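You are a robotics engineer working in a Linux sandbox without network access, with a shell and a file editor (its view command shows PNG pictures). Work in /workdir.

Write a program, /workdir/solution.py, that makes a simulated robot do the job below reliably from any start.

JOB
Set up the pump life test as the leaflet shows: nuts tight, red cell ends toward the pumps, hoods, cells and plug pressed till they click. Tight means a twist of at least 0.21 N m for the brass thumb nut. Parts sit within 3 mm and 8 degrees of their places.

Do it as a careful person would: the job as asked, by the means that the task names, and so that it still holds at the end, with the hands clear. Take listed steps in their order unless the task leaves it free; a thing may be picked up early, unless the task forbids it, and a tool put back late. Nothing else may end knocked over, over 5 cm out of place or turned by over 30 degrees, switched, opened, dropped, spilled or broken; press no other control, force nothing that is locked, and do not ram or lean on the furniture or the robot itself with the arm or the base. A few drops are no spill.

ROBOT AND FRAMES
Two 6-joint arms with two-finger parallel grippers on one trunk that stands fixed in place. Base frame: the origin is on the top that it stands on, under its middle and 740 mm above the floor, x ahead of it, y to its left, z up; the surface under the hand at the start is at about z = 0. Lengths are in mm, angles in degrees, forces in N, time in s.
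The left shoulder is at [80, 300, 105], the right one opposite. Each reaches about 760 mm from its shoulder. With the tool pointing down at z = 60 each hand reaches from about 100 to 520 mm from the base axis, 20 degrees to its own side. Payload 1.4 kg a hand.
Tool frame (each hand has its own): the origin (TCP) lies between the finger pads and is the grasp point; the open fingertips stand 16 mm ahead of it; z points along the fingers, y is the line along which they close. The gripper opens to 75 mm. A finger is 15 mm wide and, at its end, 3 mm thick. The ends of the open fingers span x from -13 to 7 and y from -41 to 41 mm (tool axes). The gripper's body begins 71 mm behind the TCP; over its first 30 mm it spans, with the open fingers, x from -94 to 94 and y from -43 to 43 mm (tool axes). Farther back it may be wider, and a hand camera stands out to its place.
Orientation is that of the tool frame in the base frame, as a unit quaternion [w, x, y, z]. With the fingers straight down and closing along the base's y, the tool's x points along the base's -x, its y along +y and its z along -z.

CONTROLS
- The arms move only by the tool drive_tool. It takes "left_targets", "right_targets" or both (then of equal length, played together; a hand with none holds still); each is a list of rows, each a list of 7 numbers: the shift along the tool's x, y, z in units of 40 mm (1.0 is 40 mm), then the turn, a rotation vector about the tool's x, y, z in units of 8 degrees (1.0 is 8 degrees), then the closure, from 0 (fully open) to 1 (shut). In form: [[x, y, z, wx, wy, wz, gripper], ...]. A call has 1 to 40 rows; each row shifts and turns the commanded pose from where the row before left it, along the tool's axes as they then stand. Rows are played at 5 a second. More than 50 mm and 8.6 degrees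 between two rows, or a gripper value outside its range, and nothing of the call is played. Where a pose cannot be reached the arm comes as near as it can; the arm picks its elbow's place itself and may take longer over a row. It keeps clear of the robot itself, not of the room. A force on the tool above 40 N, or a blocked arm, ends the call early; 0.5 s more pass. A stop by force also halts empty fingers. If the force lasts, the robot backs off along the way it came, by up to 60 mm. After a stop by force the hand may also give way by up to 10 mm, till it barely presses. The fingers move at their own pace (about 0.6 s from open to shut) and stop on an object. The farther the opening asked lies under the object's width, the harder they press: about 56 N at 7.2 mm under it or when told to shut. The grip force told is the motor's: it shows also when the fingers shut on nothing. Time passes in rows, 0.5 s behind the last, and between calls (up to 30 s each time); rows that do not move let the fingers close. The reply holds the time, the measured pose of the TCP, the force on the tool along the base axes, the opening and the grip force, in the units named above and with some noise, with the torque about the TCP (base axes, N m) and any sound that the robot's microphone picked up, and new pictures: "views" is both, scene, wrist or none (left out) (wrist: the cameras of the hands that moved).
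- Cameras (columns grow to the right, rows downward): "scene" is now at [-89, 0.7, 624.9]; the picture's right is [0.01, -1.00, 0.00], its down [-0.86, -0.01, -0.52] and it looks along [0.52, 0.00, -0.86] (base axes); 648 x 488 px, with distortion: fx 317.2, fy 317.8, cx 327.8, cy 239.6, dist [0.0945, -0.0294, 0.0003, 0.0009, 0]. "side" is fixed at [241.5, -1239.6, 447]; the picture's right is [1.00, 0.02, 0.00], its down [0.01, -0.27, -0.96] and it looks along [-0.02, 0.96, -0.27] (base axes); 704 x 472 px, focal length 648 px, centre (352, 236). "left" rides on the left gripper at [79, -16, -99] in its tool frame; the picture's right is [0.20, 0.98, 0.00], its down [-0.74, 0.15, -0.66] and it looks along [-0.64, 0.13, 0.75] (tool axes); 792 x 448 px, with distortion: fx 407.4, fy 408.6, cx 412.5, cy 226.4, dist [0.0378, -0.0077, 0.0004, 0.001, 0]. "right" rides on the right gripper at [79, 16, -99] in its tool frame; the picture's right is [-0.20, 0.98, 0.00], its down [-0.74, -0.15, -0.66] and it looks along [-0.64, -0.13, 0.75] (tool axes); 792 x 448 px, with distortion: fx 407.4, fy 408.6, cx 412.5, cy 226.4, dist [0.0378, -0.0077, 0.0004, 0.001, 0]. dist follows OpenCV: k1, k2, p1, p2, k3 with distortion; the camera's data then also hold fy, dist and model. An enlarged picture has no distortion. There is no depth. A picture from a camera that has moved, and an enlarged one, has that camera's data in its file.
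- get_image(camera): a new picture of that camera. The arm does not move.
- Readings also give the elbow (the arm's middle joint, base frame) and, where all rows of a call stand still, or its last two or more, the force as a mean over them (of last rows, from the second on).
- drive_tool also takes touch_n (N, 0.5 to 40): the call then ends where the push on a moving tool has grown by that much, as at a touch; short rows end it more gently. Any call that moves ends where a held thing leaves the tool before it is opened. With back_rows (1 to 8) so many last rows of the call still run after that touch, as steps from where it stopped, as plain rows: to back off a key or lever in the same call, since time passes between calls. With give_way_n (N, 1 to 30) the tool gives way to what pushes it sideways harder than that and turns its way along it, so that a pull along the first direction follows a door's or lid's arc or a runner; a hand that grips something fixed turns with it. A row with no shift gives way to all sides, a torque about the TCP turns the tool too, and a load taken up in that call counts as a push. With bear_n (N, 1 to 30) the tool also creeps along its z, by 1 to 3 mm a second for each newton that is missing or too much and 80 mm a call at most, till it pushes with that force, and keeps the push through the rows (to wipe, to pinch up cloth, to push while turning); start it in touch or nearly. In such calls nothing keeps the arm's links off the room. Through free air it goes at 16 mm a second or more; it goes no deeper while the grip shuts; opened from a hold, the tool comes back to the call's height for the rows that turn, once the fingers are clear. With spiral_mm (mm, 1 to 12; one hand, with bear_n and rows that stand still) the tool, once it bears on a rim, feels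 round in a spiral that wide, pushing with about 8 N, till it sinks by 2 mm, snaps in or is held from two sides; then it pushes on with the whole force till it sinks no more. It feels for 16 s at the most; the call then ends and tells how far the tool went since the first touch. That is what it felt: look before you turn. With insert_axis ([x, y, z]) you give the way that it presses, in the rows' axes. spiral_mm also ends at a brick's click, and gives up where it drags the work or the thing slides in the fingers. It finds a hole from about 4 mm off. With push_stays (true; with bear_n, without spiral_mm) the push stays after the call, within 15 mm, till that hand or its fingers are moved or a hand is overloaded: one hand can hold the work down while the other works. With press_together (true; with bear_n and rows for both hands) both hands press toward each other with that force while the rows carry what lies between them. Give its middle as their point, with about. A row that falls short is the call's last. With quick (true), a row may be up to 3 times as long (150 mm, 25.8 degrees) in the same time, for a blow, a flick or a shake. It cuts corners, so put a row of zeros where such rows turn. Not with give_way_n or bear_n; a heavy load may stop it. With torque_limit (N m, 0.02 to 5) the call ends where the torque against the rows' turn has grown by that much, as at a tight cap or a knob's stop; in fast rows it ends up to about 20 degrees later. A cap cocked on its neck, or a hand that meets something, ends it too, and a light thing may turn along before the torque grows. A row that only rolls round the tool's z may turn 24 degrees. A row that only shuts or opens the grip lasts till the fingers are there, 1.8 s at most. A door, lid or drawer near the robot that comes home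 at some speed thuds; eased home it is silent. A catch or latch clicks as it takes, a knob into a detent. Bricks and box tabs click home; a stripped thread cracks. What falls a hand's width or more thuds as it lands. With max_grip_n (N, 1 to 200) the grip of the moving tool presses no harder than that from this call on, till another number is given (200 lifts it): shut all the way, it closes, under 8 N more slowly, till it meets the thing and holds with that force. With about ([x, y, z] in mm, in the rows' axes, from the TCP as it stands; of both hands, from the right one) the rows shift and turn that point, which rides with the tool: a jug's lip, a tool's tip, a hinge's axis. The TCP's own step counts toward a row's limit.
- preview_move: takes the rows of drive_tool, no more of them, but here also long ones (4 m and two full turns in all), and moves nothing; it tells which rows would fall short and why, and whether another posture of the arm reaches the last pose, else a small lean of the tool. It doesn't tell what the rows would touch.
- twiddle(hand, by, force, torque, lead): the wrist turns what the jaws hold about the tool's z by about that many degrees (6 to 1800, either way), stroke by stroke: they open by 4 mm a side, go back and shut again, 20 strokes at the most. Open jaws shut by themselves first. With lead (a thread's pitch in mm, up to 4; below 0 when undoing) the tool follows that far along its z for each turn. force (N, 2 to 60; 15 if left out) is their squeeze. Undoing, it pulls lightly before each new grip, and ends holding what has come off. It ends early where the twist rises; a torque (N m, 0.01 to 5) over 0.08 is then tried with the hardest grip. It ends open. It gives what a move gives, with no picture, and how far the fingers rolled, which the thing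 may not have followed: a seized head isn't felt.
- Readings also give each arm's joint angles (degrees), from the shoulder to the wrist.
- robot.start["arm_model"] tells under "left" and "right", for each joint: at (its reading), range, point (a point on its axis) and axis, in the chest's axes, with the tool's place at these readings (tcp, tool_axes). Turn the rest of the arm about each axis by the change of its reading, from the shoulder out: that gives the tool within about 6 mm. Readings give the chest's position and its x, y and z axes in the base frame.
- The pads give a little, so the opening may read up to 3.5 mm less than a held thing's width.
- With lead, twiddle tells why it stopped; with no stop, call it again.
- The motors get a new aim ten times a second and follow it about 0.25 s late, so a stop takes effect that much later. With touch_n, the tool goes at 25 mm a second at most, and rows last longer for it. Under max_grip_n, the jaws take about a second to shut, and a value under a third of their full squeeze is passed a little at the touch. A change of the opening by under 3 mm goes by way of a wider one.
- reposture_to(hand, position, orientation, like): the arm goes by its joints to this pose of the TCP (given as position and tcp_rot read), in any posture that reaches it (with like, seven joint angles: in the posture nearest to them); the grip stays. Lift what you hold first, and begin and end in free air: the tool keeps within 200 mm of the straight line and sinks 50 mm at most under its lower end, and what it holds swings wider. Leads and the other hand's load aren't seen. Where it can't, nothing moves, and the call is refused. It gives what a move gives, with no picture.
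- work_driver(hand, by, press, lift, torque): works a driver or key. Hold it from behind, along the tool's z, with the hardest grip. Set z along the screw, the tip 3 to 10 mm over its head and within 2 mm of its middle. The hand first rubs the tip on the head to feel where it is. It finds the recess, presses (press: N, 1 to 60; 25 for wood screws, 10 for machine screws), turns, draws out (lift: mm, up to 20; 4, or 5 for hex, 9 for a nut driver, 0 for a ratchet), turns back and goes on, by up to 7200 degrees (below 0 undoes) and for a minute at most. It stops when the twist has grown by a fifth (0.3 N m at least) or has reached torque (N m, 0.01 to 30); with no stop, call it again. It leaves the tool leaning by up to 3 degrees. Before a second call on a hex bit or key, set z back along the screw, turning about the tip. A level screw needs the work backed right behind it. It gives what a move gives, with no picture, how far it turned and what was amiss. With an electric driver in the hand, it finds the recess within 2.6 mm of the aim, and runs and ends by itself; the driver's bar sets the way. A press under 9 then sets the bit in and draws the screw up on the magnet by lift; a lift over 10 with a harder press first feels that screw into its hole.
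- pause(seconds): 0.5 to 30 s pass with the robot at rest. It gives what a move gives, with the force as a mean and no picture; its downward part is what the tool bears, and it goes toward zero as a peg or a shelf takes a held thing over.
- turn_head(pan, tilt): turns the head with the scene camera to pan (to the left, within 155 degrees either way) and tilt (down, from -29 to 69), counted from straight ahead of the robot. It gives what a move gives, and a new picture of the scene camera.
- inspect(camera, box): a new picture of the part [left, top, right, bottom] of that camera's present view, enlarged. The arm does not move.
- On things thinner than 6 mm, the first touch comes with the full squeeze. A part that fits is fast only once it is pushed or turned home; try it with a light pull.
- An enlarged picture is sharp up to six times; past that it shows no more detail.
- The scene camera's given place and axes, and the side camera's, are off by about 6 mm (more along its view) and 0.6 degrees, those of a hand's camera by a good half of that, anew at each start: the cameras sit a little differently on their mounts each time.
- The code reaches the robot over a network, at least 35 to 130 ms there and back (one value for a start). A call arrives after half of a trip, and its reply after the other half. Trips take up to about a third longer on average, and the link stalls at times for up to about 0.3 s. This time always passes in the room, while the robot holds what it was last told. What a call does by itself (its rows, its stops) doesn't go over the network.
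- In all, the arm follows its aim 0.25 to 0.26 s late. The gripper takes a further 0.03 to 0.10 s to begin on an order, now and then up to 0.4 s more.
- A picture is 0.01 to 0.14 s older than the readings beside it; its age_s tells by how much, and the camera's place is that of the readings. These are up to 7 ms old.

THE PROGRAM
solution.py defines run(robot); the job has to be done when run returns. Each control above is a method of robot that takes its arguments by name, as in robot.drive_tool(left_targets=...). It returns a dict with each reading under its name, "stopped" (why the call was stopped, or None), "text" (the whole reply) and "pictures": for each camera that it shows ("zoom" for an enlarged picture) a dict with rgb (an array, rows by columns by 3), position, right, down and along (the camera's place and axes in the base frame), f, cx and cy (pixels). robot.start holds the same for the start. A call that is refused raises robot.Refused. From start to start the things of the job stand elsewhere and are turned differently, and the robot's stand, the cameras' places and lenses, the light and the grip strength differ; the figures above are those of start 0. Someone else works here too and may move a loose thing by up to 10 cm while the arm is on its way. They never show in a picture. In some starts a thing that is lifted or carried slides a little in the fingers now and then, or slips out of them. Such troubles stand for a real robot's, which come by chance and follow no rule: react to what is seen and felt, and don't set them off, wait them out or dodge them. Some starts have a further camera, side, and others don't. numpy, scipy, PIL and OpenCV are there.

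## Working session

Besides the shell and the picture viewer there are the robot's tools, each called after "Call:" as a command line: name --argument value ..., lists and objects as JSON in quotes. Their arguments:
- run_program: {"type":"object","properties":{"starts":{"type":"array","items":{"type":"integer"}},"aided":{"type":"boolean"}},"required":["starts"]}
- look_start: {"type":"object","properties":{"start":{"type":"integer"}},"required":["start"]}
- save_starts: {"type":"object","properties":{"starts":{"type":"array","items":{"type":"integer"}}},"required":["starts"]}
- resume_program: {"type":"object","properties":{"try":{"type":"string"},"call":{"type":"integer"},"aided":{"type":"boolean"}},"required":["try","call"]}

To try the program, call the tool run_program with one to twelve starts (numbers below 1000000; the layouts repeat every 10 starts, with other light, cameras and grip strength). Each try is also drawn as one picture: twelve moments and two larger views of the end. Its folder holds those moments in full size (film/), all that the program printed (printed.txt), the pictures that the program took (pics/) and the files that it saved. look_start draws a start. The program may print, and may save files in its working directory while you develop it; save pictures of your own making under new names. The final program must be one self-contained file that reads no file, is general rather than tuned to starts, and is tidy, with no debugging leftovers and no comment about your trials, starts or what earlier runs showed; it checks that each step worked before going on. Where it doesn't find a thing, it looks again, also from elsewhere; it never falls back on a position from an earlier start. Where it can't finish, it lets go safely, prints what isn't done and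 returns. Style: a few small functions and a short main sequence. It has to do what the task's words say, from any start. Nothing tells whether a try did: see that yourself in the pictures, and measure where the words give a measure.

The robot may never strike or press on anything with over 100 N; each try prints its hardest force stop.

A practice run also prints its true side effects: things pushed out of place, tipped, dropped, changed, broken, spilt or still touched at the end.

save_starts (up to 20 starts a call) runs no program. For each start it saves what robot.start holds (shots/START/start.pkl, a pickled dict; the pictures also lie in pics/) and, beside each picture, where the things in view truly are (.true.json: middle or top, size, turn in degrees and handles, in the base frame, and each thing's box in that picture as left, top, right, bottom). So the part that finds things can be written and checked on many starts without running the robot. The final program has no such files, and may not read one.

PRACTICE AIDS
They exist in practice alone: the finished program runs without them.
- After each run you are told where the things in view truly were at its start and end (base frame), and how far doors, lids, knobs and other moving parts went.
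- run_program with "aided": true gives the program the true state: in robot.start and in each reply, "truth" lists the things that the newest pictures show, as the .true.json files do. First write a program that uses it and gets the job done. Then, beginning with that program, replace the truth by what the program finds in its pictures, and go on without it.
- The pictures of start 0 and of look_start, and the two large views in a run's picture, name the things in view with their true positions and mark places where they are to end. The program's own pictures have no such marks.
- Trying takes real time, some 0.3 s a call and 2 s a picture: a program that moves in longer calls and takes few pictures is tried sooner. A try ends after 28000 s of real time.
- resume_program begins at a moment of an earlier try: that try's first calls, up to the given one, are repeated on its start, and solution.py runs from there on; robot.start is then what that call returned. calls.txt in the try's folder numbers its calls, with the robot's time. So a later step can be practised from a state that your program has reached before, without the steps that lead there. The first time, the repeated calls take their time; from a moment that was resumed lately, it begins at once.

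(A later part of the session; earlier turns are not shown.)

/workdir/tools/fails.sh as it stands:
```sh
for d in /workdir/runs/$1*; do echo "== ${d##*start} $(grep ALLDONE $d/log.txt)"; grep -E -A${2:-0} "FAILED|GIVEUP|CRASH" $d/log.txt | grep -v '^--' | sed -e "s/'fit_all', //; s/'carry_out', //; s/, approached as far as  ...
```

Call:
run_program --starts '[292,293,294,295,296,297,298,299]'

```text
start 292: the program ran to its end; ended at 4446 s after 2520 calls; force stops 0; side effects: none; picture: runs/043_start292/film.png
truly, at the start (base frame, mm): clamp bar middle [470.0, -5.0, 20.0], turned -90.0 degrees; contact socket middle [150.0, 241.0, 13.0], turned -88.0 degrees; green-banded pump middle [390.0, 275.0, 55.0], turned -90.0 degrees; contact socket middle [156.0, 110.0, 13.0], turned -78.0 degrees; green-banded pump middle [450.0, 275.0, 55.0], turned -20.0 degrees; contact socket middle [277.0, 271.0, 13.0], turned -68.0 degrees; green-banded pump middle [390.0, 215.0, 55.0], turned 50.0 degrees; contact socket middle [291.0, 204.0, 13.0], turned -85.0 degrees; green-banded pump middle [450.0, 215.0, 55.0], turned 120.0 degrees; blue battery cell middle [450.0, -198.0, 13.0], turned -90.0 degrees; mist hood middle [181.0, -186.0, 25.0], turned -56.0 degrees; blue battery cell middle [450.0, -244.0, 13.0], turned 90.0 degrees; mist hood middle [238.0, -269.0, 25.0], turned -76.0 degrees; blue battery cell middle [457.0, -275.0, 13.0], turned 90.0 degrees; mist hood middle [351.0, -194.0, 25.0], turned -92.0 degrees; blue battery cell middle [439.0, -336.0, 13.0], turned -91.0 degrees
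truly, at the end (base frame, mm): clamp bar middle [470.0, -5.0, 20.0], turned -90.0 degrees; contact socket middle [350.0, 21.0, 25.0], turned -64.0 degrees; green-banded pump middle [390.0, 275.0, 55.0], turned -90.0 degrees; contact socket middle [350.0, -80.0, 25.0], turned -103.0 degrees; green-banded pump middle [450.0, 275.0, 55.0], turned -20.0 degrees; contact socket middle [350.0, -30.0, 25.0], turned -129.0 degrees; green-banded pump middle [390.0, 215.0, 55.0], turned 50.0 degrees; contact socket middle [350.0, 70.0, 25.0], turned -46.0 degrees; green-banded pump middle [450.0, 215.0, 55.0], turned 120.0 degrees; blue battery cell middle [274.0, 20.0, 22.0], turned -90.0 degrees; mist hood middle [181.0, -186.0, 25.0], turned -56.0 degrees; blue battery cell middle [274.0, -30.0, 22.0], turned -90.0 degrees; mist hood middle [238.0, -269.0, 25.0], turned -76.0 degrees; blue battery cell middle [274.0, -80.0, 22.0], turned -90.0 degrees; mist hood middle [351.0, -194.0, 25.0], turned -92.0 degrees; blue battery cell middle [274.0, 70.0, 22.0], turned 91.0 degrees
Trying again, as TEST socket.
Trying again, as the socket is no longer where it was.
Trying again, as no loose socket was found.
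Trying again, as TEST cell.
Trying again, as TEST plug.
The pump life test is set up.

start 293: the program ran to its end; ended at 1448 s after 1147 calls; force stops 0; side effects: none; picture: runs/043_start293/film.png
truly, at the start (base frame, mm): clamp bar middle [473.0, -3.0, 20.0], turned -90.0 degrees; contact socket middle [155.0, 184.0, 13.0], turned -80.0 degrees; green-banded pump middle [390.0, 275.0, 55.0], turned -90.0 degrees; contact socket middle [154.0, 97.0, 13.0], turned -81.0 degrees; green-banded pump middle [450.0, 275.0, 55.0], turned -20.0 degrees; contact socket middle [196.0, 301.0, 13.0], turned -113.0 degrees; green-banded pump middle [390.0, 215.0, 55.0], turned 50.0 degrees; contact socket middle [236.0, 228.0, 13.0], turned -100.0 degrees; green-banded pump middle [450.0, 215.0, 55.0], turned 120.0 degrees; blue battery cell middle [450.0, -198.0, 13.0], turned -90.0 degrees; mist hood middle [155.0, -158.0, 25.0], turned -51.0 degrees; blue battery cell middle [437.0, -259.0, 13.0], turned 89.0 degrees; mist hood middle [245.0, -293.0, 25.0], turned -64.0 degrees; blue battery cell middle [450.0, -290.0, 13.0], turned 90.0 degrees; mist hood middle [378.0, -214.0, 25.0], turned -86.0 degrees; blue battery cell middle [450.0, -336.0, 13.0], turned -90.0 degrees
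truly, at the end (base frame, mm): clamp bar middle [473.0, -3.0, 20.0], turned -90.0 degrees; contact socket middle [350.0, 20.0, 25.0], turned -107.0 degrees; green-banded pump middle [390.0, 275.0, 55.0], turned -90.0 degrees; contact socket middle [350.0, -81.0, 25.0], turned 8.0 degrees; green-banded pump middle [450.0, 275.0, 55.0], turned -20.0 degrees; contact socket middle [350.0, 69.0, 25.0], turned 139.0 degrees; green-banded pump middle [390.0, 215.0, 55.0], turned 50.0 degrees; contact socket middle [350.0, -29.0, 25.0], turned -147.0 degrees; green-banded pump middle [450.0, 215.0, 55.0], turned 120.0 degrees; blue battery cell middle [274.0, 20.0, 22.0], turned -90.0 degrees; mist hood middle [155.0, -158.0, 25.0], turned -51.0 degrees; blue battery cell middle [274.0, -30.0, 22.0], turned -90.0 degrees; mist hood middle [245.0, -293.0, 25.0], turned -64.0 degrees; blue battery cell middle [274.0, -80.0, 22.0], turned -90.0 degrees; mist hood middle [378.0, -214.0, 25.0], turned -86.0 degrees; blue battery cell middle [274.0, 70.0, 22.0], turned 90.0 degrees
Trying again, as TEST socket.
Trying again, as TEST cell.
Trying again, as TEST plug.
The pump life test is set up.

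start 294: the program ran to its end; ended at 1336 s after 1879 calls; force stops 0; side effects: none; picture: runs/043_start294/film.png
truly, at the start (base frame, mm): clamp bar middle [420.0, 45.0, 20.0], turned -90.0 degrees; contact socket middle [200.0, 329.0, 13.0], turned -85.0 degrees; green-banded pump middle [340.0, 325.0, 55.0], turned -90.0 degrees; contact socket middle [115.0, 199.0, 13.0], turned -104.0 degrees; green-banded pump middle [400.0, 325.0, 55.0], turned -20.0 degrees; contact socket middle [198.0, 267.0, 13.0], turned -125.0 degrees; green-banded pump middle [340.0, 265.0, 55.0], turned 50.0 degrees; contact socket middle [273.0, 301.0, 13.0], turned -91.0 degrees; green-banded pump middle [400.0, 265.0, 55.0], turned 120.0 degrees; blue battery cell middle [400.0, -148.0, 13.0], turned -90.0 degrees; mist hood middle [104.0, -43.0, 25.0], turned -104.0 degrees; blue battery cell middle [400.0, -194.0, 13.0], turned 90.0 degrees; mist hood middle [90.0, -123.0, 25.0], turned -95.0 degrees; blue battery cell middle [400.0, -240.0, 13.0], turned 90.0 degrees; mist hood middle [181.0, -149.0, 25.0], turned -62.0 degrees; blue battery cell middle [399.0, -286.0, 13.0], turned -91.0 degrees
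truly, at the end (base frame, mm): clamp bar middle [420.0, 45.0, 20.0], turned -90.0 degrees; contact socket middle [299.0, 20.0, 25.0], turned 167.0 degrees; green-banded pump middle [340.0, 325.0, 55.0], turned -90.0 degrees; contact socket middle [300.0, 121.0, 25.0], turned -146.0 degrees; green-banded pump middle [400.0, 325.0, 55.0], turned -20.0 degrees; contact socket middle [300.0, 69.0, 25.0], turned 162.0 degrees; green-banded pump middle [340.0, 265.0, 55.0], turned 50.0 degrees; contact socket middle [300.0, -30.0, 25.0], turned 157.0 degrees; green-banded pump middle [400.0, 265.0, 55.0], turned 120.0 degrees; blue battery cell middle [224.0, 70.0, 22.0], turned -90.0 degrees; mist hood middle [104.0, -43.0, 25.0], turned -104.0 degrees; blue battery cell middle [224.0, 20.0, 22.0], turned -90.0 degrees; mist hood middle [90.0, -123.0, 25.0], turned -95.0 degrees; blue battery cell middle [224.0, 120.0, 22.0], turned -90.0 degrees; mist hood middle [181.0, -149.0, 25.0], turned -62.0 degrees; blue battery cell middle [290.0, 95.0, 23.0], turned 93.0 degrees
Trying again, as TEST socket.
Trying again, as TEST cell.
Trying again, as no cell can be gripped.
GIVEUP cell no cell can be gripped
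Trying again, as TEST plug.
The pump life test is set up.

start 295: the program ran to its end; ended at 993 s after 841 calls; force stops 0; side effects: none; picture: runs/043_start295/film.png
truly, at the start (base frame, mm): clamp bar middle [470.0, 45.0, 20.0], turned -90.0 degrees; contact socket middle [154.0, 260.0, 13.0], turned -80.0 degrees; green-banded pump middle [390.0, 325.0, 55.0], turned -90.0 degrees; contact socket middle [178.0, 147.0, 13.0], turned -76.0 degrees; green-banded pump middle [450.0, 325.0, 55.0], turned -20.0 degrees; contact socket middle [222.0, 313.0, 13.0], turned -51.0 degrees; green-banded pump middle [390.0, 265.0, 55.0], turned 50.0 degrees; contact socket middle [294.0, 294.0, 13.0], turned -68.0 degrees; green-banded pump middle [450.0, 265.0, 55.0], turned 120.0 degrees; blue battery cell middle [450.0, -148.0, 13.0], turned -90.0 degrees; mist hood middle [109.0, -60.0, 25.0], turned -58.0 degrees; blue battery cell middle [451.0, -213.0, 13.0], turned 90.0 degrees; mist hood middle [127.0, -223.0, 25.0], turned -59.0 degrees; blue battery cell middle [450.0, -240.0, 13.0], turned 90.0 degrees; mist hood middle [360.0, -166.0, 25.0], turned -68.0 degrees; blue battery cell middle [450.0, -286.0, 13.0], turned -90.0 degrees
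truly, at the end (base frame, mm): clamp bar middle [470.0, 45.0, 20.0], turned -90.0 degrees; contact socket middle [349.0, 120.0, 25.0], turned -174.0 degrees; green-banded pump middle [390.0, 325.0, 55.0], turned -90.0 degrees; contact socket middle [350.0, 19.0, 25.0], turned -86.0 degrees; green-banded pump middle [450.0, 325.0, 55.0], turned -20.0 degrees; contact socket middle [350.0, 71.0, 25.0], turned -123.0 degrees; green-banded pump middle [390.0, 265.0, 55.0], turned 50.0 degrees; contact socket middle [350.0, -30.0, 25.0], turned -103.0 degrees; green-banded pump middle [450.0, 265.0, 55.0], turned 120.0 degrees; blue battery cell middle [274.0, 70.0, 22.0], turned -90.0 degrees; mist hood middle [109.0, -60.0, 25.0], turned -58.0 degrees; blue battery cell middle [274.0, 120.0, 22.0], turned -90.0 degrees; mist hood middle [127.0, -223.0, 25.0], turned -59.0 degrees; blue battery cell middle [274.0, -30.0, 22.0], turned -90.0 degrees; mist hood middle [360.0, -166.0, 25.0], turned -68.0 degrees; blue battery cell middle [274.0, 20.0, 22.0], turned 90.0 degrees
Trying again, as TEST socket.
Trying again, as TEST cell.
Trying again, as TEST plug.
Trying again, as the plug is not seen to sit in its place.
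The pump life test is set up.

start 296: the program ran to its end; ended at 992 s after 822 calls; force stops 0; side effects: none; picture: runs/043_start296/film.png
truly, at the start (base frame, mm): clamp bar middle [470.0, -5.0, 20.0], turned -90.0 degrees; contact socket middle [165.0, 239.0, 13.0], turned -95.0 degrees; green-banded pump middle [390.0, 275.0, 55.0], turned -90.0 degrees; contact socket middle [115.0, 79.0, 13.0], turned -99.0 degrees; green-banded pump middle [450.0, 275.0, 55.0], turned -20.0 degrees; contact socket middle [234.0, 282.0, 13.0], turned -62.0 degrees; green-banded pump middle [390.0, 215.0, 55.0], turned 50.0 degrees; contact socket middle [260.0, 195.0, 13.0], turned -126.0 degrees; green-banded pump middle [450.0, 215.0, 55.0], turned 120.0 degrees; blue battery cell middle [450.0, -198.0, 13.0], turned -90.0 degrees; mist hood middle [163.0, -139.0, 25.0], turned -107.0 degrees; blue battery cell middle [450.0, -244.0, 13.0], turned 90.0 degrees; mist hood middle [119.0, -206.0, 25.0], turned -96.0 degrees; blue battery cell middle [450.0, -305.0, 13.0], turned 90.0 degrees; mist hood middle [238.0, -231.0, 25.0], turned -85.0 degrees; blue battery cell middle [450.0, -336.0, 13.0], turned -90.0 degrees
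truly, at the end (base frame, mm): clamp bar middle [470.0, -5.0, 20.0], turned -90.0 degrees; contact socket middle [350.0, 70.0, 25.0], turned -177.0 degrees; green-banded pump middle [390.0, 275.0, 55.0], turned -90.0 degrees; contact socket middle [350.0, -30.0, 25.0], turned -120.0 degrees; green-banded pump middle [450.0, 275.0, 55.0], turned -20.0 degrees; contact socket middle [350.0, 20.0, 25.0], turned -134.0 degrees; green-banded pump middle [390.0, 215.0, 55.0], turned 50.0 degrees; contact socket middle [350.0, -80.0, 25.0], turned -155.0 degrees; green-banded pump middle [450.0, 215.0, 55.0], turned 120.0 degrees; blue battery cell middle [274.0, -30.0, 22.0], turned -90.0 degrees; mist hood middle [163.0, -139.0, 25.0], turned -107.0 degrees; blue battery cell middle [274.0, 70.0, 22.0], turned -90.0 degrees; mist hood middle [119.0, -206.0, 25.0], turned -96.0 degrees; blue battery cell middle [274.0, -80.0, 22.0], turned -90.0 degrees; mist hood middle [238.0, -231.0, 25.0], turned -85.0 degrees; blue battery cell middle [274.0, 20.0, 22.0], turned -90.0 degrees
Trying again, as the socket is no longer where it was.
Trying again, as TEST socket.
Trying again, as TEST cell.
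Trying again, as TEST plug.
The pump life test is set up.

start 297: the program ran to its end; ended at 1020 s after 861 calls; force stops 0; side effects: none; picture: runs/043_start297/film.png
truly, at the start (base frame, mm): clamp bar middle [470.0, -5.0, 20.0], turned -90.0 degrees; contact socket middle [168.0, 270.0, 13.0], turned -96.0 degrees; green-banded pump middle [390.0, 275.0, 55.0], turned -90.0 degrees; contact socket middle [177.0, 146.0, 13.0], turned -78.0 degrees; green-banded pump middle [450.0, 275.0, 55.0], turned -20.0 degrees; contact socket middle [222.0, 250.0, 13.0], turned -79.0 degrees; green-banded pump middle [390.0, 215.0, 55.0], turned 50.0 degrees; contact socket middle [294.0, 246.0, 13.0], turned -72.0 degrees; green-banded pump middle [450.0, 215.0, 55.0], turned 120.0 degrees; blue battery cell middle [450.0, -198.0, 13.0], turned -90.0 degrees; mist hood middle [138.0, -160.0, 25.0], turned -110.0 degrees; blue battery cell middle [450.0, -244.0, 13.0], turned 90.0 degrees; mist hood middle [226.0, -219.0, 25.0], turned -98.0 degrees; blue battery cell middle [450.0, -290.0, 13.0], turned 90.0 degrees; mist hood middle [284.0, -222.0, 25.0], turned -102.0 degrees; blue battery cell middle [450.0, -336.0, 13.0], turned -90.0 degrees
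truly, at the end (base frame, mm): clamp bar middle [470.0, -5.0, 20.0], turned -90.0 degrees; contact socket middle [350.0, 70.0, 25.0], turned 171.0 degrees; green-banded pump middle [390.0, 275.0, 55.0], turned -90.0 degrees; contact socket middle [350.0, -30.0, 25.0], turned -97.0 degrees; green-banded pump middle [450.0, 275.0, 55.0], turned -20.0 degrees; contact socket middle [350.0, 20.0, 25.0], turned -135.0 degrees; green-banded pump middle [390.0, 215.0, 55.0], turned 50.0 degrees; contact socket middle [350.0, -80.0, 25.0], turned -93.0 degrees; green-banded pump middle [450.0, 215.0, 55.0], turned 120.0 degrees; blue battery cell middle [274.0, 20.0, 22.0], turned -90.0 degrees; mist hood middle [138.0, -160.0, 25.0], turned -110.0 degrees; blue battery cell middle [274.0, -80.0, 22.0], turned -90.0 degrees; mist hood middle [226.0, -219.0, 25.0], turned -98.0 degrees; blue battery cell middle [274.0, 70.0, 23.0], turned -90.0 degrees; mist hood middle [281.0, -223.0, 25.0], turned -101.0 degrees; blue battery cell middle [274.0, -30.0, 22.0], turned -90.0 degrees
Trying again, as TEST socket.
Trying again, as TEST cell.
Trying again, as TEST plug.
The pump life test is set up.

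start 298: the program ran to its end; ended at 1600 s after 1886 calls; force stops 0; side effects: none; picture: runs/043_start298/film.png
truly, at the start (base frame, mm): clamp bar middle [470.0, -5.0, 20.0], turned -90.0 degrees; contact socket middle [150.0, 264.0, 13.0], turned -109.0 degrees; green-banded pump middle [390.0, 275.0, 55.0], turned -90.0 degrees; contact socket middle [219.0, 189.0, 13.0], turned -82.0 degrees; green-banded pump middle [450.0, 275.0, 55.0], turned -20.0 degrees; contact socket middle [293.0, 276.0, 13.0], turned -98.0 degrees; green-banded pump middle [390.0, 215.0, 55.0], turned 50.0 degrees; contact socket middle [321.0, 211.0, 13.0], turned -77.0 degrees; green-banded pump middle [450.0, 215.0, 55.0], turned 120.0 degrees; blue battery cell middle [450.0, -198.0, 13.0], turned -90.0 degrees; mist hood middle [198.0, -207.0, 25.0], turned -117.0 degrees; blue battery cell middle [450.0, -244.0, 13.0], turned 90.0 degrees; mist hood middle [345.0, -325.0, 25.0], turned -62.0 degrees; blue battery cell middle [450.0, -290.0, 13.0], turned 90.0 degrees; mist hood middle [272.0, -223.0, 25.0], turned -97.0 degrees; blue battery cell middle [450.0, -336.0, 13.0], turned -90.0 degrees
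truly, at the end (base frame, mm): clamp bar middle [470.0, -5.0, 20.0], turned -90.0 degrees; contact socket middle [349.0, 70.0, 25.0], turned 148.0 degrees; green-banded pump middle [390.0, 275.0, 55.0], turned -90.0 degrees; contact socket middle [349.0, -30.0, 25.0], turned -128.0 degrees; green-banded pump middle [450.0, 275.0, 55.0], turned -20.0 degrees; contact socket middle [351.0, -80.0, 25.0], turned -150.0 degrees; green-banded pump middle [390.0, 215.0, 55.0], turned 50.0 degrees; contact socket middle [350.0, 20.0, 25.0], turned -121.0 degrees; green-banded pump middle [450.0, 215.0, 55.0], turned 120.0 degrees; blue battery cell middle [274.0, 20.0, 22.0], turned -90.0 degrees; mist hood middle [198.0, -207.0, 25.0], turned -117.0 degrees; blue battery cell middle [274.0, -30.0, 22.0], turned -90.0 degrees; mist hood middle [345.0, -325.0, 25.0], turned -62.0 degrees; blue battery cell middle [274.0, 70.0, 22.0], turned -90.0 degrees; mist hood middle [272.0, -223.0, 25.0], turned -97.0 degrees; blue battery cell middle [301.0, 46.0, 19.0], turned -80.0 degrees
Trying again, as TEST socket.
Trying again, as TEST cell.
Trying again, as no cell can be gripped.
GIVEUP cell no cell can be gripped
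Trying again, as TEST plug.
The pump life test is set up.

start 299: the program ran to its end; ended at 1186 s after 949 calls; force stops 0; side effects: none; picture: runs/043_start299/film.png
truly, at the start (base frame, mm): clamp bar middle [470.0, -5.0, 20.0], turned -90.0 degrees; contact socket middle [305.0, 333.0, 13.0], turned -81.0 degrees; green-banded pump middle [390.0, 275.0, 55.0], turned -90.0 degrees; contact socket middle [253.0, 195.0, 13.0], turned -67.0 degrees; green-banded pump middle [450.0, 275.0, 55.0], turned -20.0 degrees; contact socket middle [249.0, 300.0, 13.0], turned -108.0 degrees; green-banded pump middle [390.0, 215.0, 55.0], turned 50.0 degrees; contact socket middle [185.0, 210.0, 13.0], turned -54.0 degrees; green-banded pump middle [450.0, 215.0, 55.0], turned 120.0 degrees; blue battery cell middle [450.0, -198.0, 13.0], turned -90.0 degrees; mist hood middle [184.0, -155.0, 25.0], turned -104.0 degrees; blue battery cell middle [450.0, -244.0, 13.0], turned 90.0 degrees; mist hood middle [245.0, -215.0, 25.0], turned -106.0 degrees; blue battery cell middle [450.0, -290.0, 13.0], turned 90.0 degrees; mist hood middle [300.0, -213.0, 25.0], turned -73.0 degrees; blue battery cell middle [450.0, -336.0, 13.0], turned -90.0 degrees
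truly, at the end (base frame, mm): clamp bar middle [470.0, -5.0, 20.0], turned -90.0 degrees; contact socket middle [349.0, -30.0, 25.0], turned -147.0 degrees; green-banded pump middle [390.0, 275.0, 55.0], turned -90.0 degrees; contact socket middle [350.0, -80.0, 25.0], turned -114.0 degrees; green-banded pump middle [450.0, 275.0, 55.0], turned -20.0 degrees; contact socket middle [349.0, 20.0, 25.0], turned -177.0 degrees; green-banded pump middle [390.0, 215.0, 55.0], turned 50.0 degrees; contact socket middle [349.0, 70.0, 25.0], turned -122.0 degrees; green-banded pump middle [450.0, 215.0, 55.0], turned 120.0 degrees; blue battery cell middle [274.0, 20.0, 22.0], turned -90.0 degrees; mist hood middle [184.0, -155.0, 25.0], turned -104.0 degrees; blue battery cell middle [274.0, -80.0, 22.0], turned -90.0 degrees; mist hood middle [245.0, -215.0, 25.0], turned -106.0 degrees; blue battery cell middle [274.0, 70.0, 22.0], turned -90.0 degrees; mist hood middle [301.0, -213.0, 25.0], turned -73.0 degrees; blue battery cell middle [274.0, -30.0, 22.0], turned 90.0 degrees
Trying again, as TEST socket.
Trying again, as TEST cell.
Trying again, as TEST plug.
The pump life test is set up.
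```

```bash
cd /workdir && cat exp/ends.py && python3 exp/ends.py 043 && bash tools/fails.sh 043 | cut -c1-220
```

```text
import sys,glob,cv2,numpy as np
ims=[]
for d in sorted(glob.glob(f'/workdir/runs/{sys.argv[1]}*')):
    f=max(glob.glob(d+'/pics/*_zoom.png'),key=lambda p:int(p.split('/')[-1].split('_')[0]))
    im=cv2.imread(f); h,w=im.shape[:2]; im=im[int(h*.08):int(h*.85)]; im=cv2.resize(im,(500,int(500*im.shape[0]/w)),interpolation=cv2.INTER_AREA)
    cv2.putText(im,d.split('start')[1],(3,16),0,.6,(0,255,255),2); ims.append(im)
h=max(i.shape[0] for i in ims); M=np.zeros(((len(ims)+3)//4*h,2000,3),np.uint8)
for k,i in enumerate(ims): M[k//4*h:k//4*h+i.shape[0],k%4*500:k%4*500+500]=i
cv2.imwrite('/workdir/tmp/ends.png',M)
== 292 [2520 4446s 4473r] ALLDONE {'pump': 4, 'bar': 1, 'nut': 2, 'hood': 4}
[101 110s 155r] FAILED TEST socket [seat, insert, line_up, reach, travel]
[474 866s 1196r] FAILED the socket is no longer where it was [take, refind]
[1938 3817s 4005r] FAILED no loose socket was found [next_move, next_move]
[2007 3945s 4117r] FAILED TEST cell [seat, insert, line_up, reach, travel]
[2465 4370s 4422r] FAILED TEST plug [seat, insert, line_up, reach, travel]
== 293 [1147 1448s 1588r] ALLDONE {'pump': 4, 'bar': 1, 'nut': 2, 'hood': 4}
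[99 113s 156r] FAILED TEST socket [seat, insert, line_up, reach, travel]
[463 749s 940r] FAILED TEST cell [seat, insert, line_up, reach, travel]
[1072 1327s 1485r] FAILED TEST plug [seat, insert, line_up, reach, travel]
== 294 [1879 1336s 1843r] ALLDONE {'pump': 4, 'bar': 1, 'nut': 2, 'hood': 4, 'cell': 1}
[99 103s 150r] FAILED TEST socket [seat, insert, line_up, reach, travel]
[262 304s 446r] FAILED TEST cell [seat, insert, line_up, reach, travel]
[1427 970s 1543r] FAILED no cell can be gripped [next_move, next_move]
[1807 1126s 1775r] GIVEUP cell no cell can be gripped
[1824 1259s 1792r] FAILED TEST plug [seat, insert, line_up, reach, travel]
== 295 [841 993s 1122r] ALLDONE {'pump': 4, 'bar': 1, 'nut': 2, 'hood': 4}
[99 106s 144r] FAILED TEST socket [seat, insert, line_up, reach, travel]
[269 331s 455r] FAILED TEST cell [seat, insert, line_up, reach, travel]
[725 816s 967r] FAILED TEST plug [seat, insert, line_up, reach, travel]
[788 914s 1063r] FAILED the plug is not seen to sit in its place [seat]
== 296 [822 992s 1195r] ALLDONE {'pump': 4, 'bar': 1, 'nut': 2, 'hood': 4}
[94 105s 149r] FAILED the socket is no longer where it was [take, refind]
[119 139s 202r] FAILED TEST socket [seat, insert, line_up, reach, travel]
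[312 451s 670r] FAILED TEST cell [seat, insert, line_up, reach, travel]
[769 916s 1143r] FAILED TEST plug [seat, insert, line_up, reach, travel]
== 297 [861 1020s 1215r] ALLDONE {'pump': 4, 'bar': 1, 'nut': 2, 'hood': 4}
[100 111s 154r] FAILED TEST socket [seat, insert, line_up, reach, travel]
[268 336s 464r] FAILED TEST cell [seat, insert, line_up, reach, travel]
[718 796s 1003r] FAILED TEST plug [seat, insert, line_up, reach, travel]
== 298 [1886 1600s 1902r] ALLDONE {'pump': 4, 'bar': 1, 'nut': 2, 'hood': 4, 'cell': 1}
[98 111s 149r] FAILED TEST socket [seat, insert, line_up, reach, travel]
[278 413s 615r] FAILED TEST cell [seat, insert, line_up, reach, travel]
[1281 1058s 1456r] FAILED no cell can be gripped [next_move, next_move]
[1733 1231s 1699r] GIVEUP cell no cell can be gripped
[1746 1372s 1714r] FAILED TEST plug [seat, insert, line_up, reach, travel]
== 299 [949 1186s 1276r] ALLDONE {'pump': 4, 'bar': 1, 'nut': 2, 'hood': 4}
[97 110s 155r] FAILED TEST socket [seat, insert, line_up, reach, travel]
[257 338s 453r] FAILED TEST cell [seat, insert, line_up, reach, travel]
[768 884s 1027r] FAILED TEST plug [seat, insert, line_up, reach, travel]
```

View /workdir/tmp/ends.png

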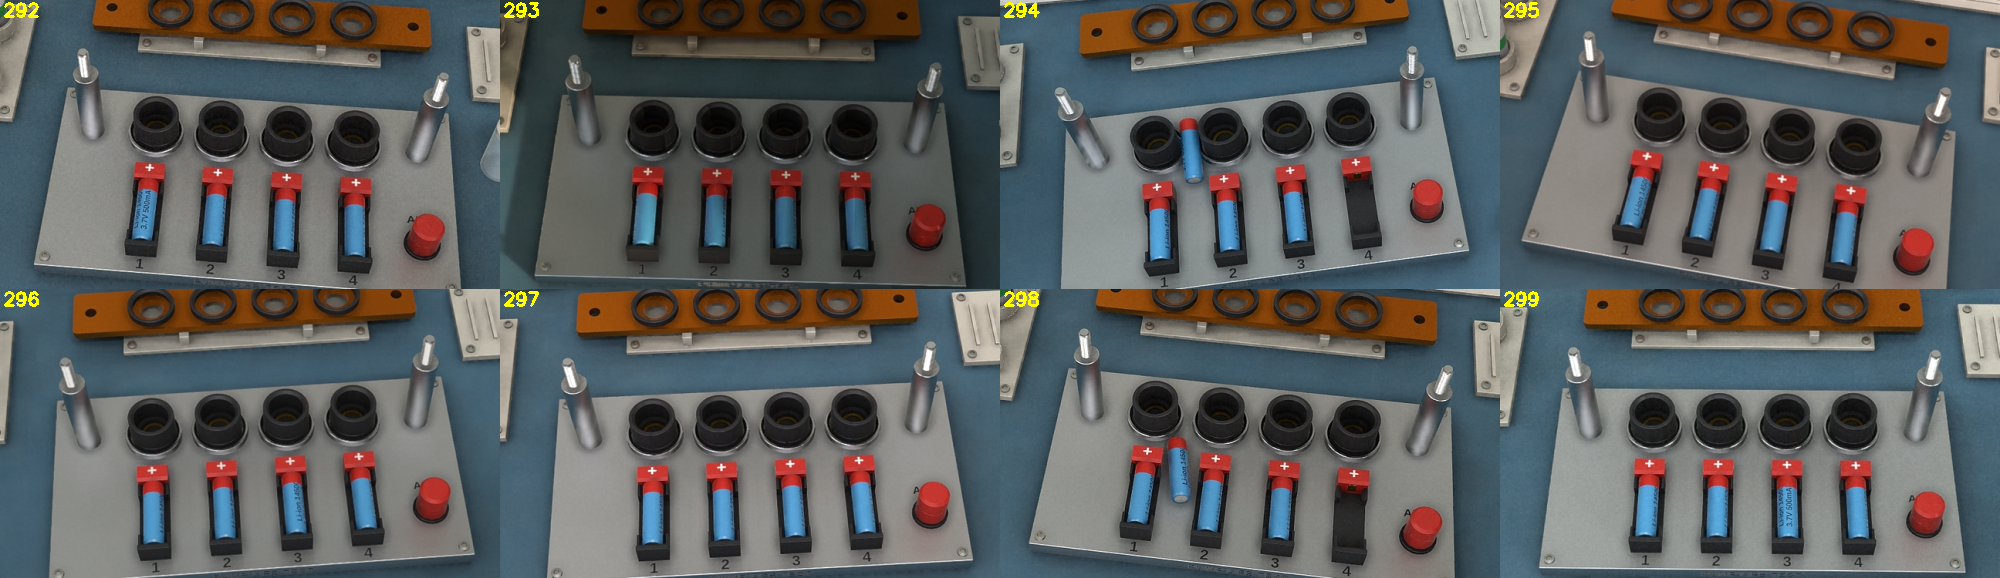

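```bash
cd /workdir && cat src/g_plan.py src/f_bench.py
```

```text
# ---------------------------------------------------------------- planning

HOVER = 8  # the gap left under the fingers or the load before they go down


@dataclass
class Move:
    """An arm takes a part with a grasp and brings it to a goal."""
    cost: float
    arm: Arm = None
    part: Part = None
    grasp: np.ndarray = None
    goal: np.ndarray = None
    final: bool = True  # whether the goal is the part's seat


def cheapest(moves):
    return min(moves, key=lambda move: move.cost, default=Move(np.inf))


def headroom(kind):
    """How far above its grasp the open hand is clear of a part."""
    return kind.height - kind.tips + HOVER


def best_move(arm, part, start, goal, leans, depth):
    """The easiest way for an arm to bring a part from start to goal in one grasp."""
    kind, solids = part.kind, arm.bench.solids(part)
    yaws = np.arange(-180, 180, 15 if kind.round else 180)
    best = Move(np.inf)
    for rank, lean in enumerate(leans):
        if best.cost < 1 + rank / 2:
            break
        grasps = [kind.grasp(yaw, lean) for yaw in yaws]
        taking = arm.strain([start @ grasp for grasp in grasps], headroom(kind), kind.width + 8, solids)
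        if np.isinf(taking.min()):
            continue
        leaving = arm.strain([goal @ grasp for grasp in grasps], depth + HOVER, kind.width + 5, solids)
        while True:
            first, second = [np.argmin(taking + leaving)] * 2 if kind is CELL else (taking.argmin(), leaving.argmin())
            cost = taking[first] + leaving[second] + rank / 2
            if cost >= best.cost:
                break
            if not arm.may_reach(start @ grasps[first], headroom(kind)):
                taking[first] = np.inf
            elif not arm.may_reach(goal @ grasps[second], depth + HOVER):
                leaving[second] = np.inf
            else:
                best = Move(cost, arm, part, grasps[first], spun(goal, yaws[second] - yaws[first]))
    return best


def free_spots(bench, part, radius=35):
    """Places on the table, the roomiest first, where a part can be put down to be gripped anew."""
    grid = box(range(120, 330, 15), range(-300, 301, 15), [8])
    room = distances(np.c_[grid, np.full(len(grid), radius)], bench.solids(part), -100)
    spots = []
    for index in np.argsort(norm(grid - [220, 0, 0], axis=1) / 30 - room):
        if room[index] > 0 and all(norm(grid[index] - spot) > 90 for spot in spots):
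            spots.append(grid[index])
    return spots[:6]


def rests_for(kind, grasp, spots, tilt):
    """The poses on these spots in which a part, held with that grasp, has that tilt."""
    axis = grasp[2, :3]
    upright = np.degrees(np.arctan2(-axis[0], -axis[2]))
    return [kind.resting(attitude(yaw, upright - np.copysign(tilt, upright)) @ grasp[:3, :3].T, spot)
            for spot in spots for yaw in range(-180, 180, 30)]


def usual_move(arms, parts):
    """The easiest move of an upright part to its seat, else to a spot from which it can get there."""
    bench, kind = arms[0].bench, parts[0].kind

    def to_seat(part, start):
        leans = kind.leans[:1] if kind.thread else kind.leans
        return cheapest(best_move(arm, part, start, bench.next_seat(kind), leans, kind.depth) for arm in arms)

    best = cheapest(to_seat(part, part.pose) for part in parts)
    if best.cost < 5 or kind is BAR:
        return best
    for part in parts:
        for spot, yaw in itertools.product(free_spots(bench, part), range(0, 360, 360 if kind.round else 30)):
            rest = kind.resting(turn(UP * yaw), spot)
            onward = to_seat(part, rest).cost + 1
            if onward < best.cost:
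                move = cheapest(best_move(arm, part, part.pose, rest, kind.leans, 10) for arm in arms)
                best = cheapest([best, replace(move, cost=move.cost + onward, final=False)])
    return best


def toppled_grasps(kind, frame):
    """Grasps across a round part that stands on its head or lies, then also skewed away from a neighbour."""
    yaws, rolls = ((0, 180), (0, 12, -12, 23, -23)) if tilt_of(frame) < 165 else (range(0, 360, 30), [0])
    leans, places = (0, 15, -15, 30, -30, 38, 46, -36), np.arange(kind.tips + 5, 5, -12)
    for yaw, roll, lean, along in itertools.product(yaws, rolls, leans, places):
        axes = turn(frame[:3, 2] * roll) @ attitude(bearing(frame[:3, 2]) + yaw, lean)
        skew = 4 * axes[2, 1]
        yield inv(frame) @ pose(apply(frame, UP * along) - axes @ (PAD + [0, skew, abs(skew)]), axes)


def turning_moves(arm, part, start, tilt):
    """All moves by which an arm can bring a toppled part from start to rest at that tilt."""
    kind, bench = part.kind, arm.bench
    solids, spots = bench.solids(part), free_spots(bench, part, max(35, kind.height * 0.7))
    grasps = [grasp for grasp in toppled_grasps(kind, start) if abs(180 - tilt_of(grasp) - tilt) < 62]
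    taking = arm.strain([start @ grasp for grasp in grasps], headroom(kind), kind.width + 8, solids)
    taking += [6 * abs((start @ grasp)[2, 1]) for grasp in grasps]
    seats = [] if tilt or kind.thread else [spun(bench.next_seat(kind), yaw) for yaw in range(0, 360, 15)]
    for index in taking.argsort()[:min(8, np.isfinite(taking).sum())]:
        grasp = grasps[index]
        for goals, depth, final in ((seats, kind.depth, True), (rests_for(kind, grasp, spots, tilt), 10, False)):
            leaving = arm.strain([goal @ grasp for goal in goals], depth + HOVER, kind.width + 5, solids)
            yield from (Move(taking[index] + cost + 5 * (not final), arm, part, grasp, goal, final)
                        for goal, cost in zip(goals, leaving) if cost < np.inf)


def righting_move(arms, part, start, tilts=(0, 12, 90, 102, 180)):
    """The move that sets a toppled part up, else lays it so that further moves can."""
    for index, tilt in enumerate(tilts):
        moves = sorted((move for arm in arms for move in turning_moves(arm, part, start, tilt)),
                       key=lambda move: move.cost)
        for move in moves[:25]:
            if (move.arm.may_reach(start @ move.grasp, headroom(part.kind))
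                    and move.arm.may_reach(move.goal @ move.grasp, 10 + HOVER)
                    and (tilt < max(45, tilt_of(start) - 45)
                         or righting_move(arms, part, move.goal, tilts[:index // 2 * 2]).arm)):
                return move
    return Move(np.inf)


def clearing_move(arms, parts):
    """The move that takes a loose neighbour, the nearest that can be gripped, away from these parts."""
    bench = arms[0].bench
    apart = {other: min(norm((other.pose - part.pose)[:2, 3]) for part in parts) for other in bench.parts
             if other not in parts and not other.stray and other.kind is not BAR}
    for other in sorted(apart, key=apart.get):
        rests = [other.kind.resting(other.pose[:3, :3], spot) for spot in free_spots(bench, other, 50)]
        move = cheapest(best_move(arm, other, other.pose, rest, other.kind.leans, 10)
                        for rest in rests for arm in arms if apart[other] < 90)
        if move.arm:
            return replace(move, final=False)
    return Move(np.inf)


def next_move(arms, bench, kind):
    """The best move with a loose part of a kind. Fallen ones go first, unless they are hard to get at."""
    in_seat = [part for part in bench.loose(kind) if norm((part.pose - bench.next_seat(kind))[:2, 3]) < 15]
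    parts = in_seat or bench.loose(kind)
    if not parts:
        raise Failed(f"no loose {kind.name} was found")
    waiting = [part for part in parts if not part.stray]
    for margins in ((1.4, 0), (1.0, 10), (0.4, 16), (0, 24)):
        for arm in arms:
            arm.caution, arm.daring = margins
        best = cheapest(righting_move(arms, part, part.pose) if kind.round and tilt_of(part.pose) > 25
                        else usual_move(arms, [part]) for part in parts if part.stray)
        if waiting and best.cost > 15:
            best = cheapest([best, usual_move(arms, waiting)])
        if best.arm:
            return best
    best = clearing_move(arms, parts)
    if best.arm:
        return best
    raise Failed(f"no {kind.name} can be gripped")


# ---------------------------------------------------------------- the bench

def blobs(view, mask, height, least, most):
    """The patches of a mask with an area in that range, as level poses with x along their length."""
    mask = cv2.morphologyEx(mask.astype(np.uint8) * view.valid, cv2.MORPH_OPEN, np.ones((2, 2), np.uint8))
    _, labels, stats, middles = cv2.connectedComponentsWithStats(mask)
    depths = apply(inv(view.pose), view.at_height(middles, height))[:, 2]
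    areas = stats[:, cv2.CC_STAT_AREA] * (depths / view.f) ** 2
    for label in np.flatnonzero((depths > 0) & (least < areas) & (areas < most)):
        points = view.at_height(np.argwhere(labels == label)[:, ::-1], height)
        length = np.linalg.eigh(np.cov(points[:, :2].T))[1][:, 1]
        yield pose(points.mean(0), turn(UP * bearing(length)))


def fit_part(view, kind, guess, doubt, blockers=(), depth=0.05):
    """Fit an upright part that is within doubt mm of a guess, and within depth mm of its height."""
    reach = doubt * view.f / norm(view.pose[:3, 3] - guess[:3, 3])
    return Fit(view, guess, kind.pieces, [doubt, doubt, depth, 0.05, 0.05, 0.05 if kind.round else 5], reach, blockers)


def sightings(view, kind):
    """Fits of the parts of a kind that rest in view."""
    height, least, most = kind.patch
    guesses = []
    for mask in kind.masks(*cv2.split(view.rgb)):
        for blob in blobs(view, mask, kind.rests[0] + height, least, most):
            if all(norm(blob[:2, 3] - guess[:2, 3]) > 4 for guess in guesses):
                guesses += [spun(level(blob, kind.rests[0]), yaw) for yaw in ((0, 180) if kind is CELL else [0])]
    fits = [fit_part(view, kind, guess, 14) for guess in guesses]
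    return [fit for fit in fits if fit.support > (0.62 if kind is CELL else 0.67)]


def stray_sightings(view, kind, solids, known):
    """Fits of parts of a kind that lie anyhow among the solids, but for those at the known poses."""
    _, least, most = kind.patch
    fits, seen = [], []
    for mask, floor in itertools.product(kind.masks(*cv2.split(view.rgb)), (20, 60, 105)):
        for blob in blobs(view, mask, floor, least / 3, most * 1.5):
            place = blob[:3, 3]
            support = distances(np.array([[*place, 10]]), solids)[0]
            if -16 < support < 25 and all(norm(place - other) > 8 for other in seen):
                seen.append(place)
                reach = 16 * view.f / norm(view.pose[:3, 3] - place)
                fits += [Fit(view, guess, kind.pieces, [12, 12, 8, 10, 10, 12], reach, solids)
                         for guess in kind.falls(raised(blob, -5))]
    fits = [fit for fit in fits if fit.support > 0.6 and lies_free(kind, fit.pose, solids, 12)
            and fit.count > max(20, 0.45 * len(outline(view, fit.pose, kind.pieces)[0]))
            and all(view.apart(kind.middle(fit.pose), kind.middle(frame)) > 7 for frame in known)]
    return sorted(fits, key=lambda fit: -fit.merit)


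def follow(views, kind, guess, spread, solids):
    """Fits of a part in those of the views that show it, each beginning where the last one ended."""
    for view in views:
        fit = Fit(view, guess, kind.pieces, spread, 30, solids)
        note("examine", fit.support, fit.count, fit.pose[:3, 3], fit.pose[:3, 2], change_to(fit.pose, guess))  #DEV
        if fit.support > 0.5 and fit.count > 15:
            guess, spread = fit.pose, fit.spread()
            yield fit


def agreed_pose(series, support):
    """The outcome of the best series of two fits or more, of which one has that support, or None."""
    series = [fits for fits in series if len(fits) > 1 and max(fit.support for fit in fits) > support]
    return max(series, key=lambda fits: sum(fit.merit for fit in fits))[-1].pose if series else None


def right_way_round(kind, fits):
    """Whether the end of a hollow part that these fits show best looks open, or plain, as it should."""
    def facing(fit):
        eye = fit.view.pose[:3, 3] - kind.middle(fit.pose)
        return eye @ fit.pose[:3, 2] / norm(eye)

    fit = max(fits, key=lambda fit: abs(facing(fit)))
    face = lathe([(kind.width * share, kind.height * (facing(fit) > 0)) for share in (0.09, 0.18, 0.27)])
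    shades = fit.view.colours(fit.view.project(apply(fit.pose, face))[None])[..., 0]
    return not kind.hollow or (shades.std() > 1 + 0.085 * shades.mean()) == (facing(fit) * kind.hollow > 0)


def resting_pose(views, kind, guess, spread, solids):
    """How a part near a guess lies, judged by views from several sides, or None if they show none."""
    fits = list(follow(views, kind, guess, spread, solids))
    if fits:
        guess, spread = fits[-1].pose, fits[-1].spread()
    length = guess[:3, 2 if kind.round else 0]
    guesses = kind.falls(pose(kind.middle(guess), turn(UP * bearing(length))))
    spread = spread + np.diag([3, 3, 3, 10, 10, 12]) ** 2
    series = [fits, *(list(follow(views, kind, guess, spread, solids)) for guess in guesses)]
    return agreed_pose([fits for fits in series
                        if fits and lies_free(kind, fits[-1].pose, solids, 9) and right_way_round(kind, fits)], 0.65)


def pose_in_seat(views, kind, seat, solids):
    """How a part has got into a seat, straight or askew, or None if the views show none there."""
    guesses = [seat, *(nudged(seat, np.r_[UP * tilt / 4, turn(UP * yaw) @ [tilt, 0, 0]])
                       for tilt in (20, 42) for yaw in range(0, 360, 30))]
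    return agreed_pose([list(follow(views, kind, guess, [3, 3, 4, 6, 6, 3], solids)) for guess in guesses], 0.55)


def lies_free(kind, frame, solids, gap):
    """Whether a part at that pose would be within a gap of the table or the solids, and not sunk in them."""
    points = apply(frame, np.r_[kind.bulk, (kind.bulk + kind.bulk.mean(0)) / 2])
    return -3.5 < distances(np.c_[points, np.zeros(len(points))], solids).min() < gap


def fit_fixture(view):
    """The best match of the fixture to any four red terminals in a row."""
    fits = []
    for mask in PLUG.masks(*cv2.split(view.rgb)):
        reds = np.array([blob[:3, 3] for blob in blobs(view, mask, 26, 120, 700)])
        for left, right in itertools.permutations(reds, 2):
            four = np.linspace(left, right, 4)
            if (left[1] > right[1] and abs(norm(left - right) - 150) < 12
                    and norm(four[:, None] - reds, axis=2).min(1).max() < 6):
                guess = pose(four.mean(0), turn(UP * (bearing(left - right) - 90))) @ pose([5, 0, -26])
                fits.append(Fit(view, guess, FIXTURE, [15, 15, 15, 1.5, 1.5, 2], 15))
    return max((fit for fit in fits if fit.support > 0.45), key=lambda fit: fit.support, default=None)


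def colour_balance(fits):
    """Gains that make the fixture's plate a medium grey."""
    spots = box((-50, -30, -10, 70), (-100, -50, 0, 50, 100), [12])
    seen = []
    for fit in fits:
        points = apply(fit.pose, spots)
        pixels = fit.view.project(points)
        free = fit.view.shows(pixels)
        for frame, pieces in [(fit.pose, FIXTURE), *fit.view.blockers]:
            free &= ~hidden(fit.view.pose[:3, 3], points, frame, pieces)
        seen += list(fit.view.colours(pixels[None])[0][free])
    return 120 / np.median(seen, 0)


class Bench:
    """What stands where on the table, and the head camera that watches it."""

    def __init__(self, robot):
        self.robot = robot
        self.overview = View(robot.start["pictures"]["scene"])
        self.balance, self.correction = 1.0, np.eye(4)
        self.fixture = None
        self.assembly = list(FIXTURE)  # with the parts that are seated on it
        self.parts = []  # the loose ones
        self.trays, self.first_places = [], []
        self.upset = set()  # the kinds of which a part may have fallen
        self.last_held = []  # the place over which a hand last had a part
        self.open_seats = {kind: list(kind.seats) for kind in KINDS}

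    def solids(self, without=None):
        return [(pose(), ROBOT), *self.trays, *self.things(without)]

    def things(self, without=None):
        return [(self.fixture, [LEAFLET, *self.assembly]),
                *[(part.pose, part.kind.pieces) for part in self.parts if part is not without]]

    def loose(self, kind):
        return [part for part in self.parts if part.kind is kind]

    def known(self, kind):
        """The poses of the seated and the loose parts of a kind."""
        filled = kind.seats[:len(kind.seats) - len(self.open_seats[kind])]
        return [self.fixture @ seat for seat in filled] + [part.pose for part in self.loose(kind)]

    def lacks(self, kind):
        return len(self.loose(kind)) < len(self.open_seats[kind])

    def next_seat(self, kind):
        return self.fixture @ self.open_seats[kind][0]

    def fill_seat(self, kind):
        seat = self.open_seats[kind].pop(0)
        self.assembly += [Piece(apply(seat, piece.points), piece.cue, piece.faces is not None) for piece in kind.pieces]

    def look(self, middle, radius):
        """An enlarged picture of the head camera round a point."""
        pixels = self.overview.project(apply(inv(self.correction), lathe([(radius, 0)]) + middle))
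        low, high = np.maximum(pixels.min(0), 0), np.minimum(pixels.max(0), self.overview.size)
        reply = self.robot.inspect(camera="scene", box=[int(v) for v in (*low, *high)])
        view = View(reply["pictures"]["zoom"], self.balance)
        view.pose = self.correction @ view.stated
        note_view(view, self)  #DEV
        return view

    def find_fixture(self):
        """Find the fixture, and by it the error in the head camera's place."""
        for pan in (0, 10, -10):
            if pan:
                self.overview = View(self.robot.turn_head(pan=pan, tilt=56)["pictures"]["scene"])
            rough = fit_fixture(self.look([300, 10 * pan, 0], 270))
            fit = rough and fit_fixture(self.look(rough.pose[:3, 3], 170))
            if fit:
                self.fixture = level(fit.pose)
                self.correction = self.fixture @ inv(fit.pose)
                self.balance = colour_balance([fit])
                note("fixture", fit.support, change_to(fit.pose, np.eye(4)), self.balance)  #DEV
                return
        raise Failed("the fixture was not found")

    def survey(self):
        """Find the upright loose parts anew. Gives the pictures."""
        views = [self.look(middle, 260) for middle in ([400, 0, 0], [290, 200, 0], [290, -200, 0])]
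        seen = [(kind, fit) for kind in KINDS if self.open_seats[kind]
                for view in views for fit in sightings(view, kind)]
        self.parts = []
        for kind, fit in sorted(seen, key=lambda pair: -pair[1].merit):
            middle = np.r_[fit.pose[:2, 3], 0, 0] + [[0, 0, 6, 0], [0, 0, fit.pose[2, 3] + 3, 0]]
            if distances(middle, [(pose(), ROBOT), *self.things()], -50).min() > 4:
                self.parts.append(Part(kind, level(fit.pose, kind.rests[0])))
        note("parts", [(p.kind.name, *p.pose[:2, 3].round().astype(int).tolist()) for p in self.parts])  #DEV
        return views

    def note_layout(self):
        """Remember where the parts stand, and the trays under them, which are square to the fixture."""
        self.first_places = [part.pose[:3, 3] for part in self.parts]
        self.trays = [(pose(level(part.pose)[:3, 3], self.fixture[:3, :3]), part.kind.tray)
                      for part in self.parts if part.kind.tray]

    def refind(self, view, part, doubt):
        """Correct a part's pose by a close picture of it, unless other things hide it."""
        kind, others = part.kind, self.things(part)
        if len(outline(view, part.pose, kind.pieces, others)[0]) < 25:
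            return
        if part.stray:
            fit = Fit(view, part.pose, kind.pieces, [1.5, 1.5, 0.5, 1, 1, 2], 15, others + self.trays)
        else:
            ray = part.pose[:3, 3] - self.overview.pose[:3, 3]
            axes = np.c_[np.diag([1, 1, 0.3, 0.05, 0.05, 3]), np.r_[ray / norm(ray) * doubt, 0, 0, 0]]
            rough = Fit(view, part.pose, kind.pieces, axes @ axes.T, 2.7 * doubt, others).pose
            height = min(kind.rests, key=lambda rest: abs(rest - rough[2, 3]))
            guess = level(pose(view.at_height(view.project(rough[:3, 3]), height), rough[:3, :3]), height)
            fit = fit_part(view, kind, guess, 3, others)
        note("refind", kind.name, fit.support, fit.count, "moved", change_to(fit.pose, part.pose), "z", (fit.pose if part.stray else rough)[2, 3])  #DEV
        if fit.support < 0.38 or fit.count < 15:
            raise Failed(f"the {kind.name} is no longer where it was")
        part.pose = fit.pose
```

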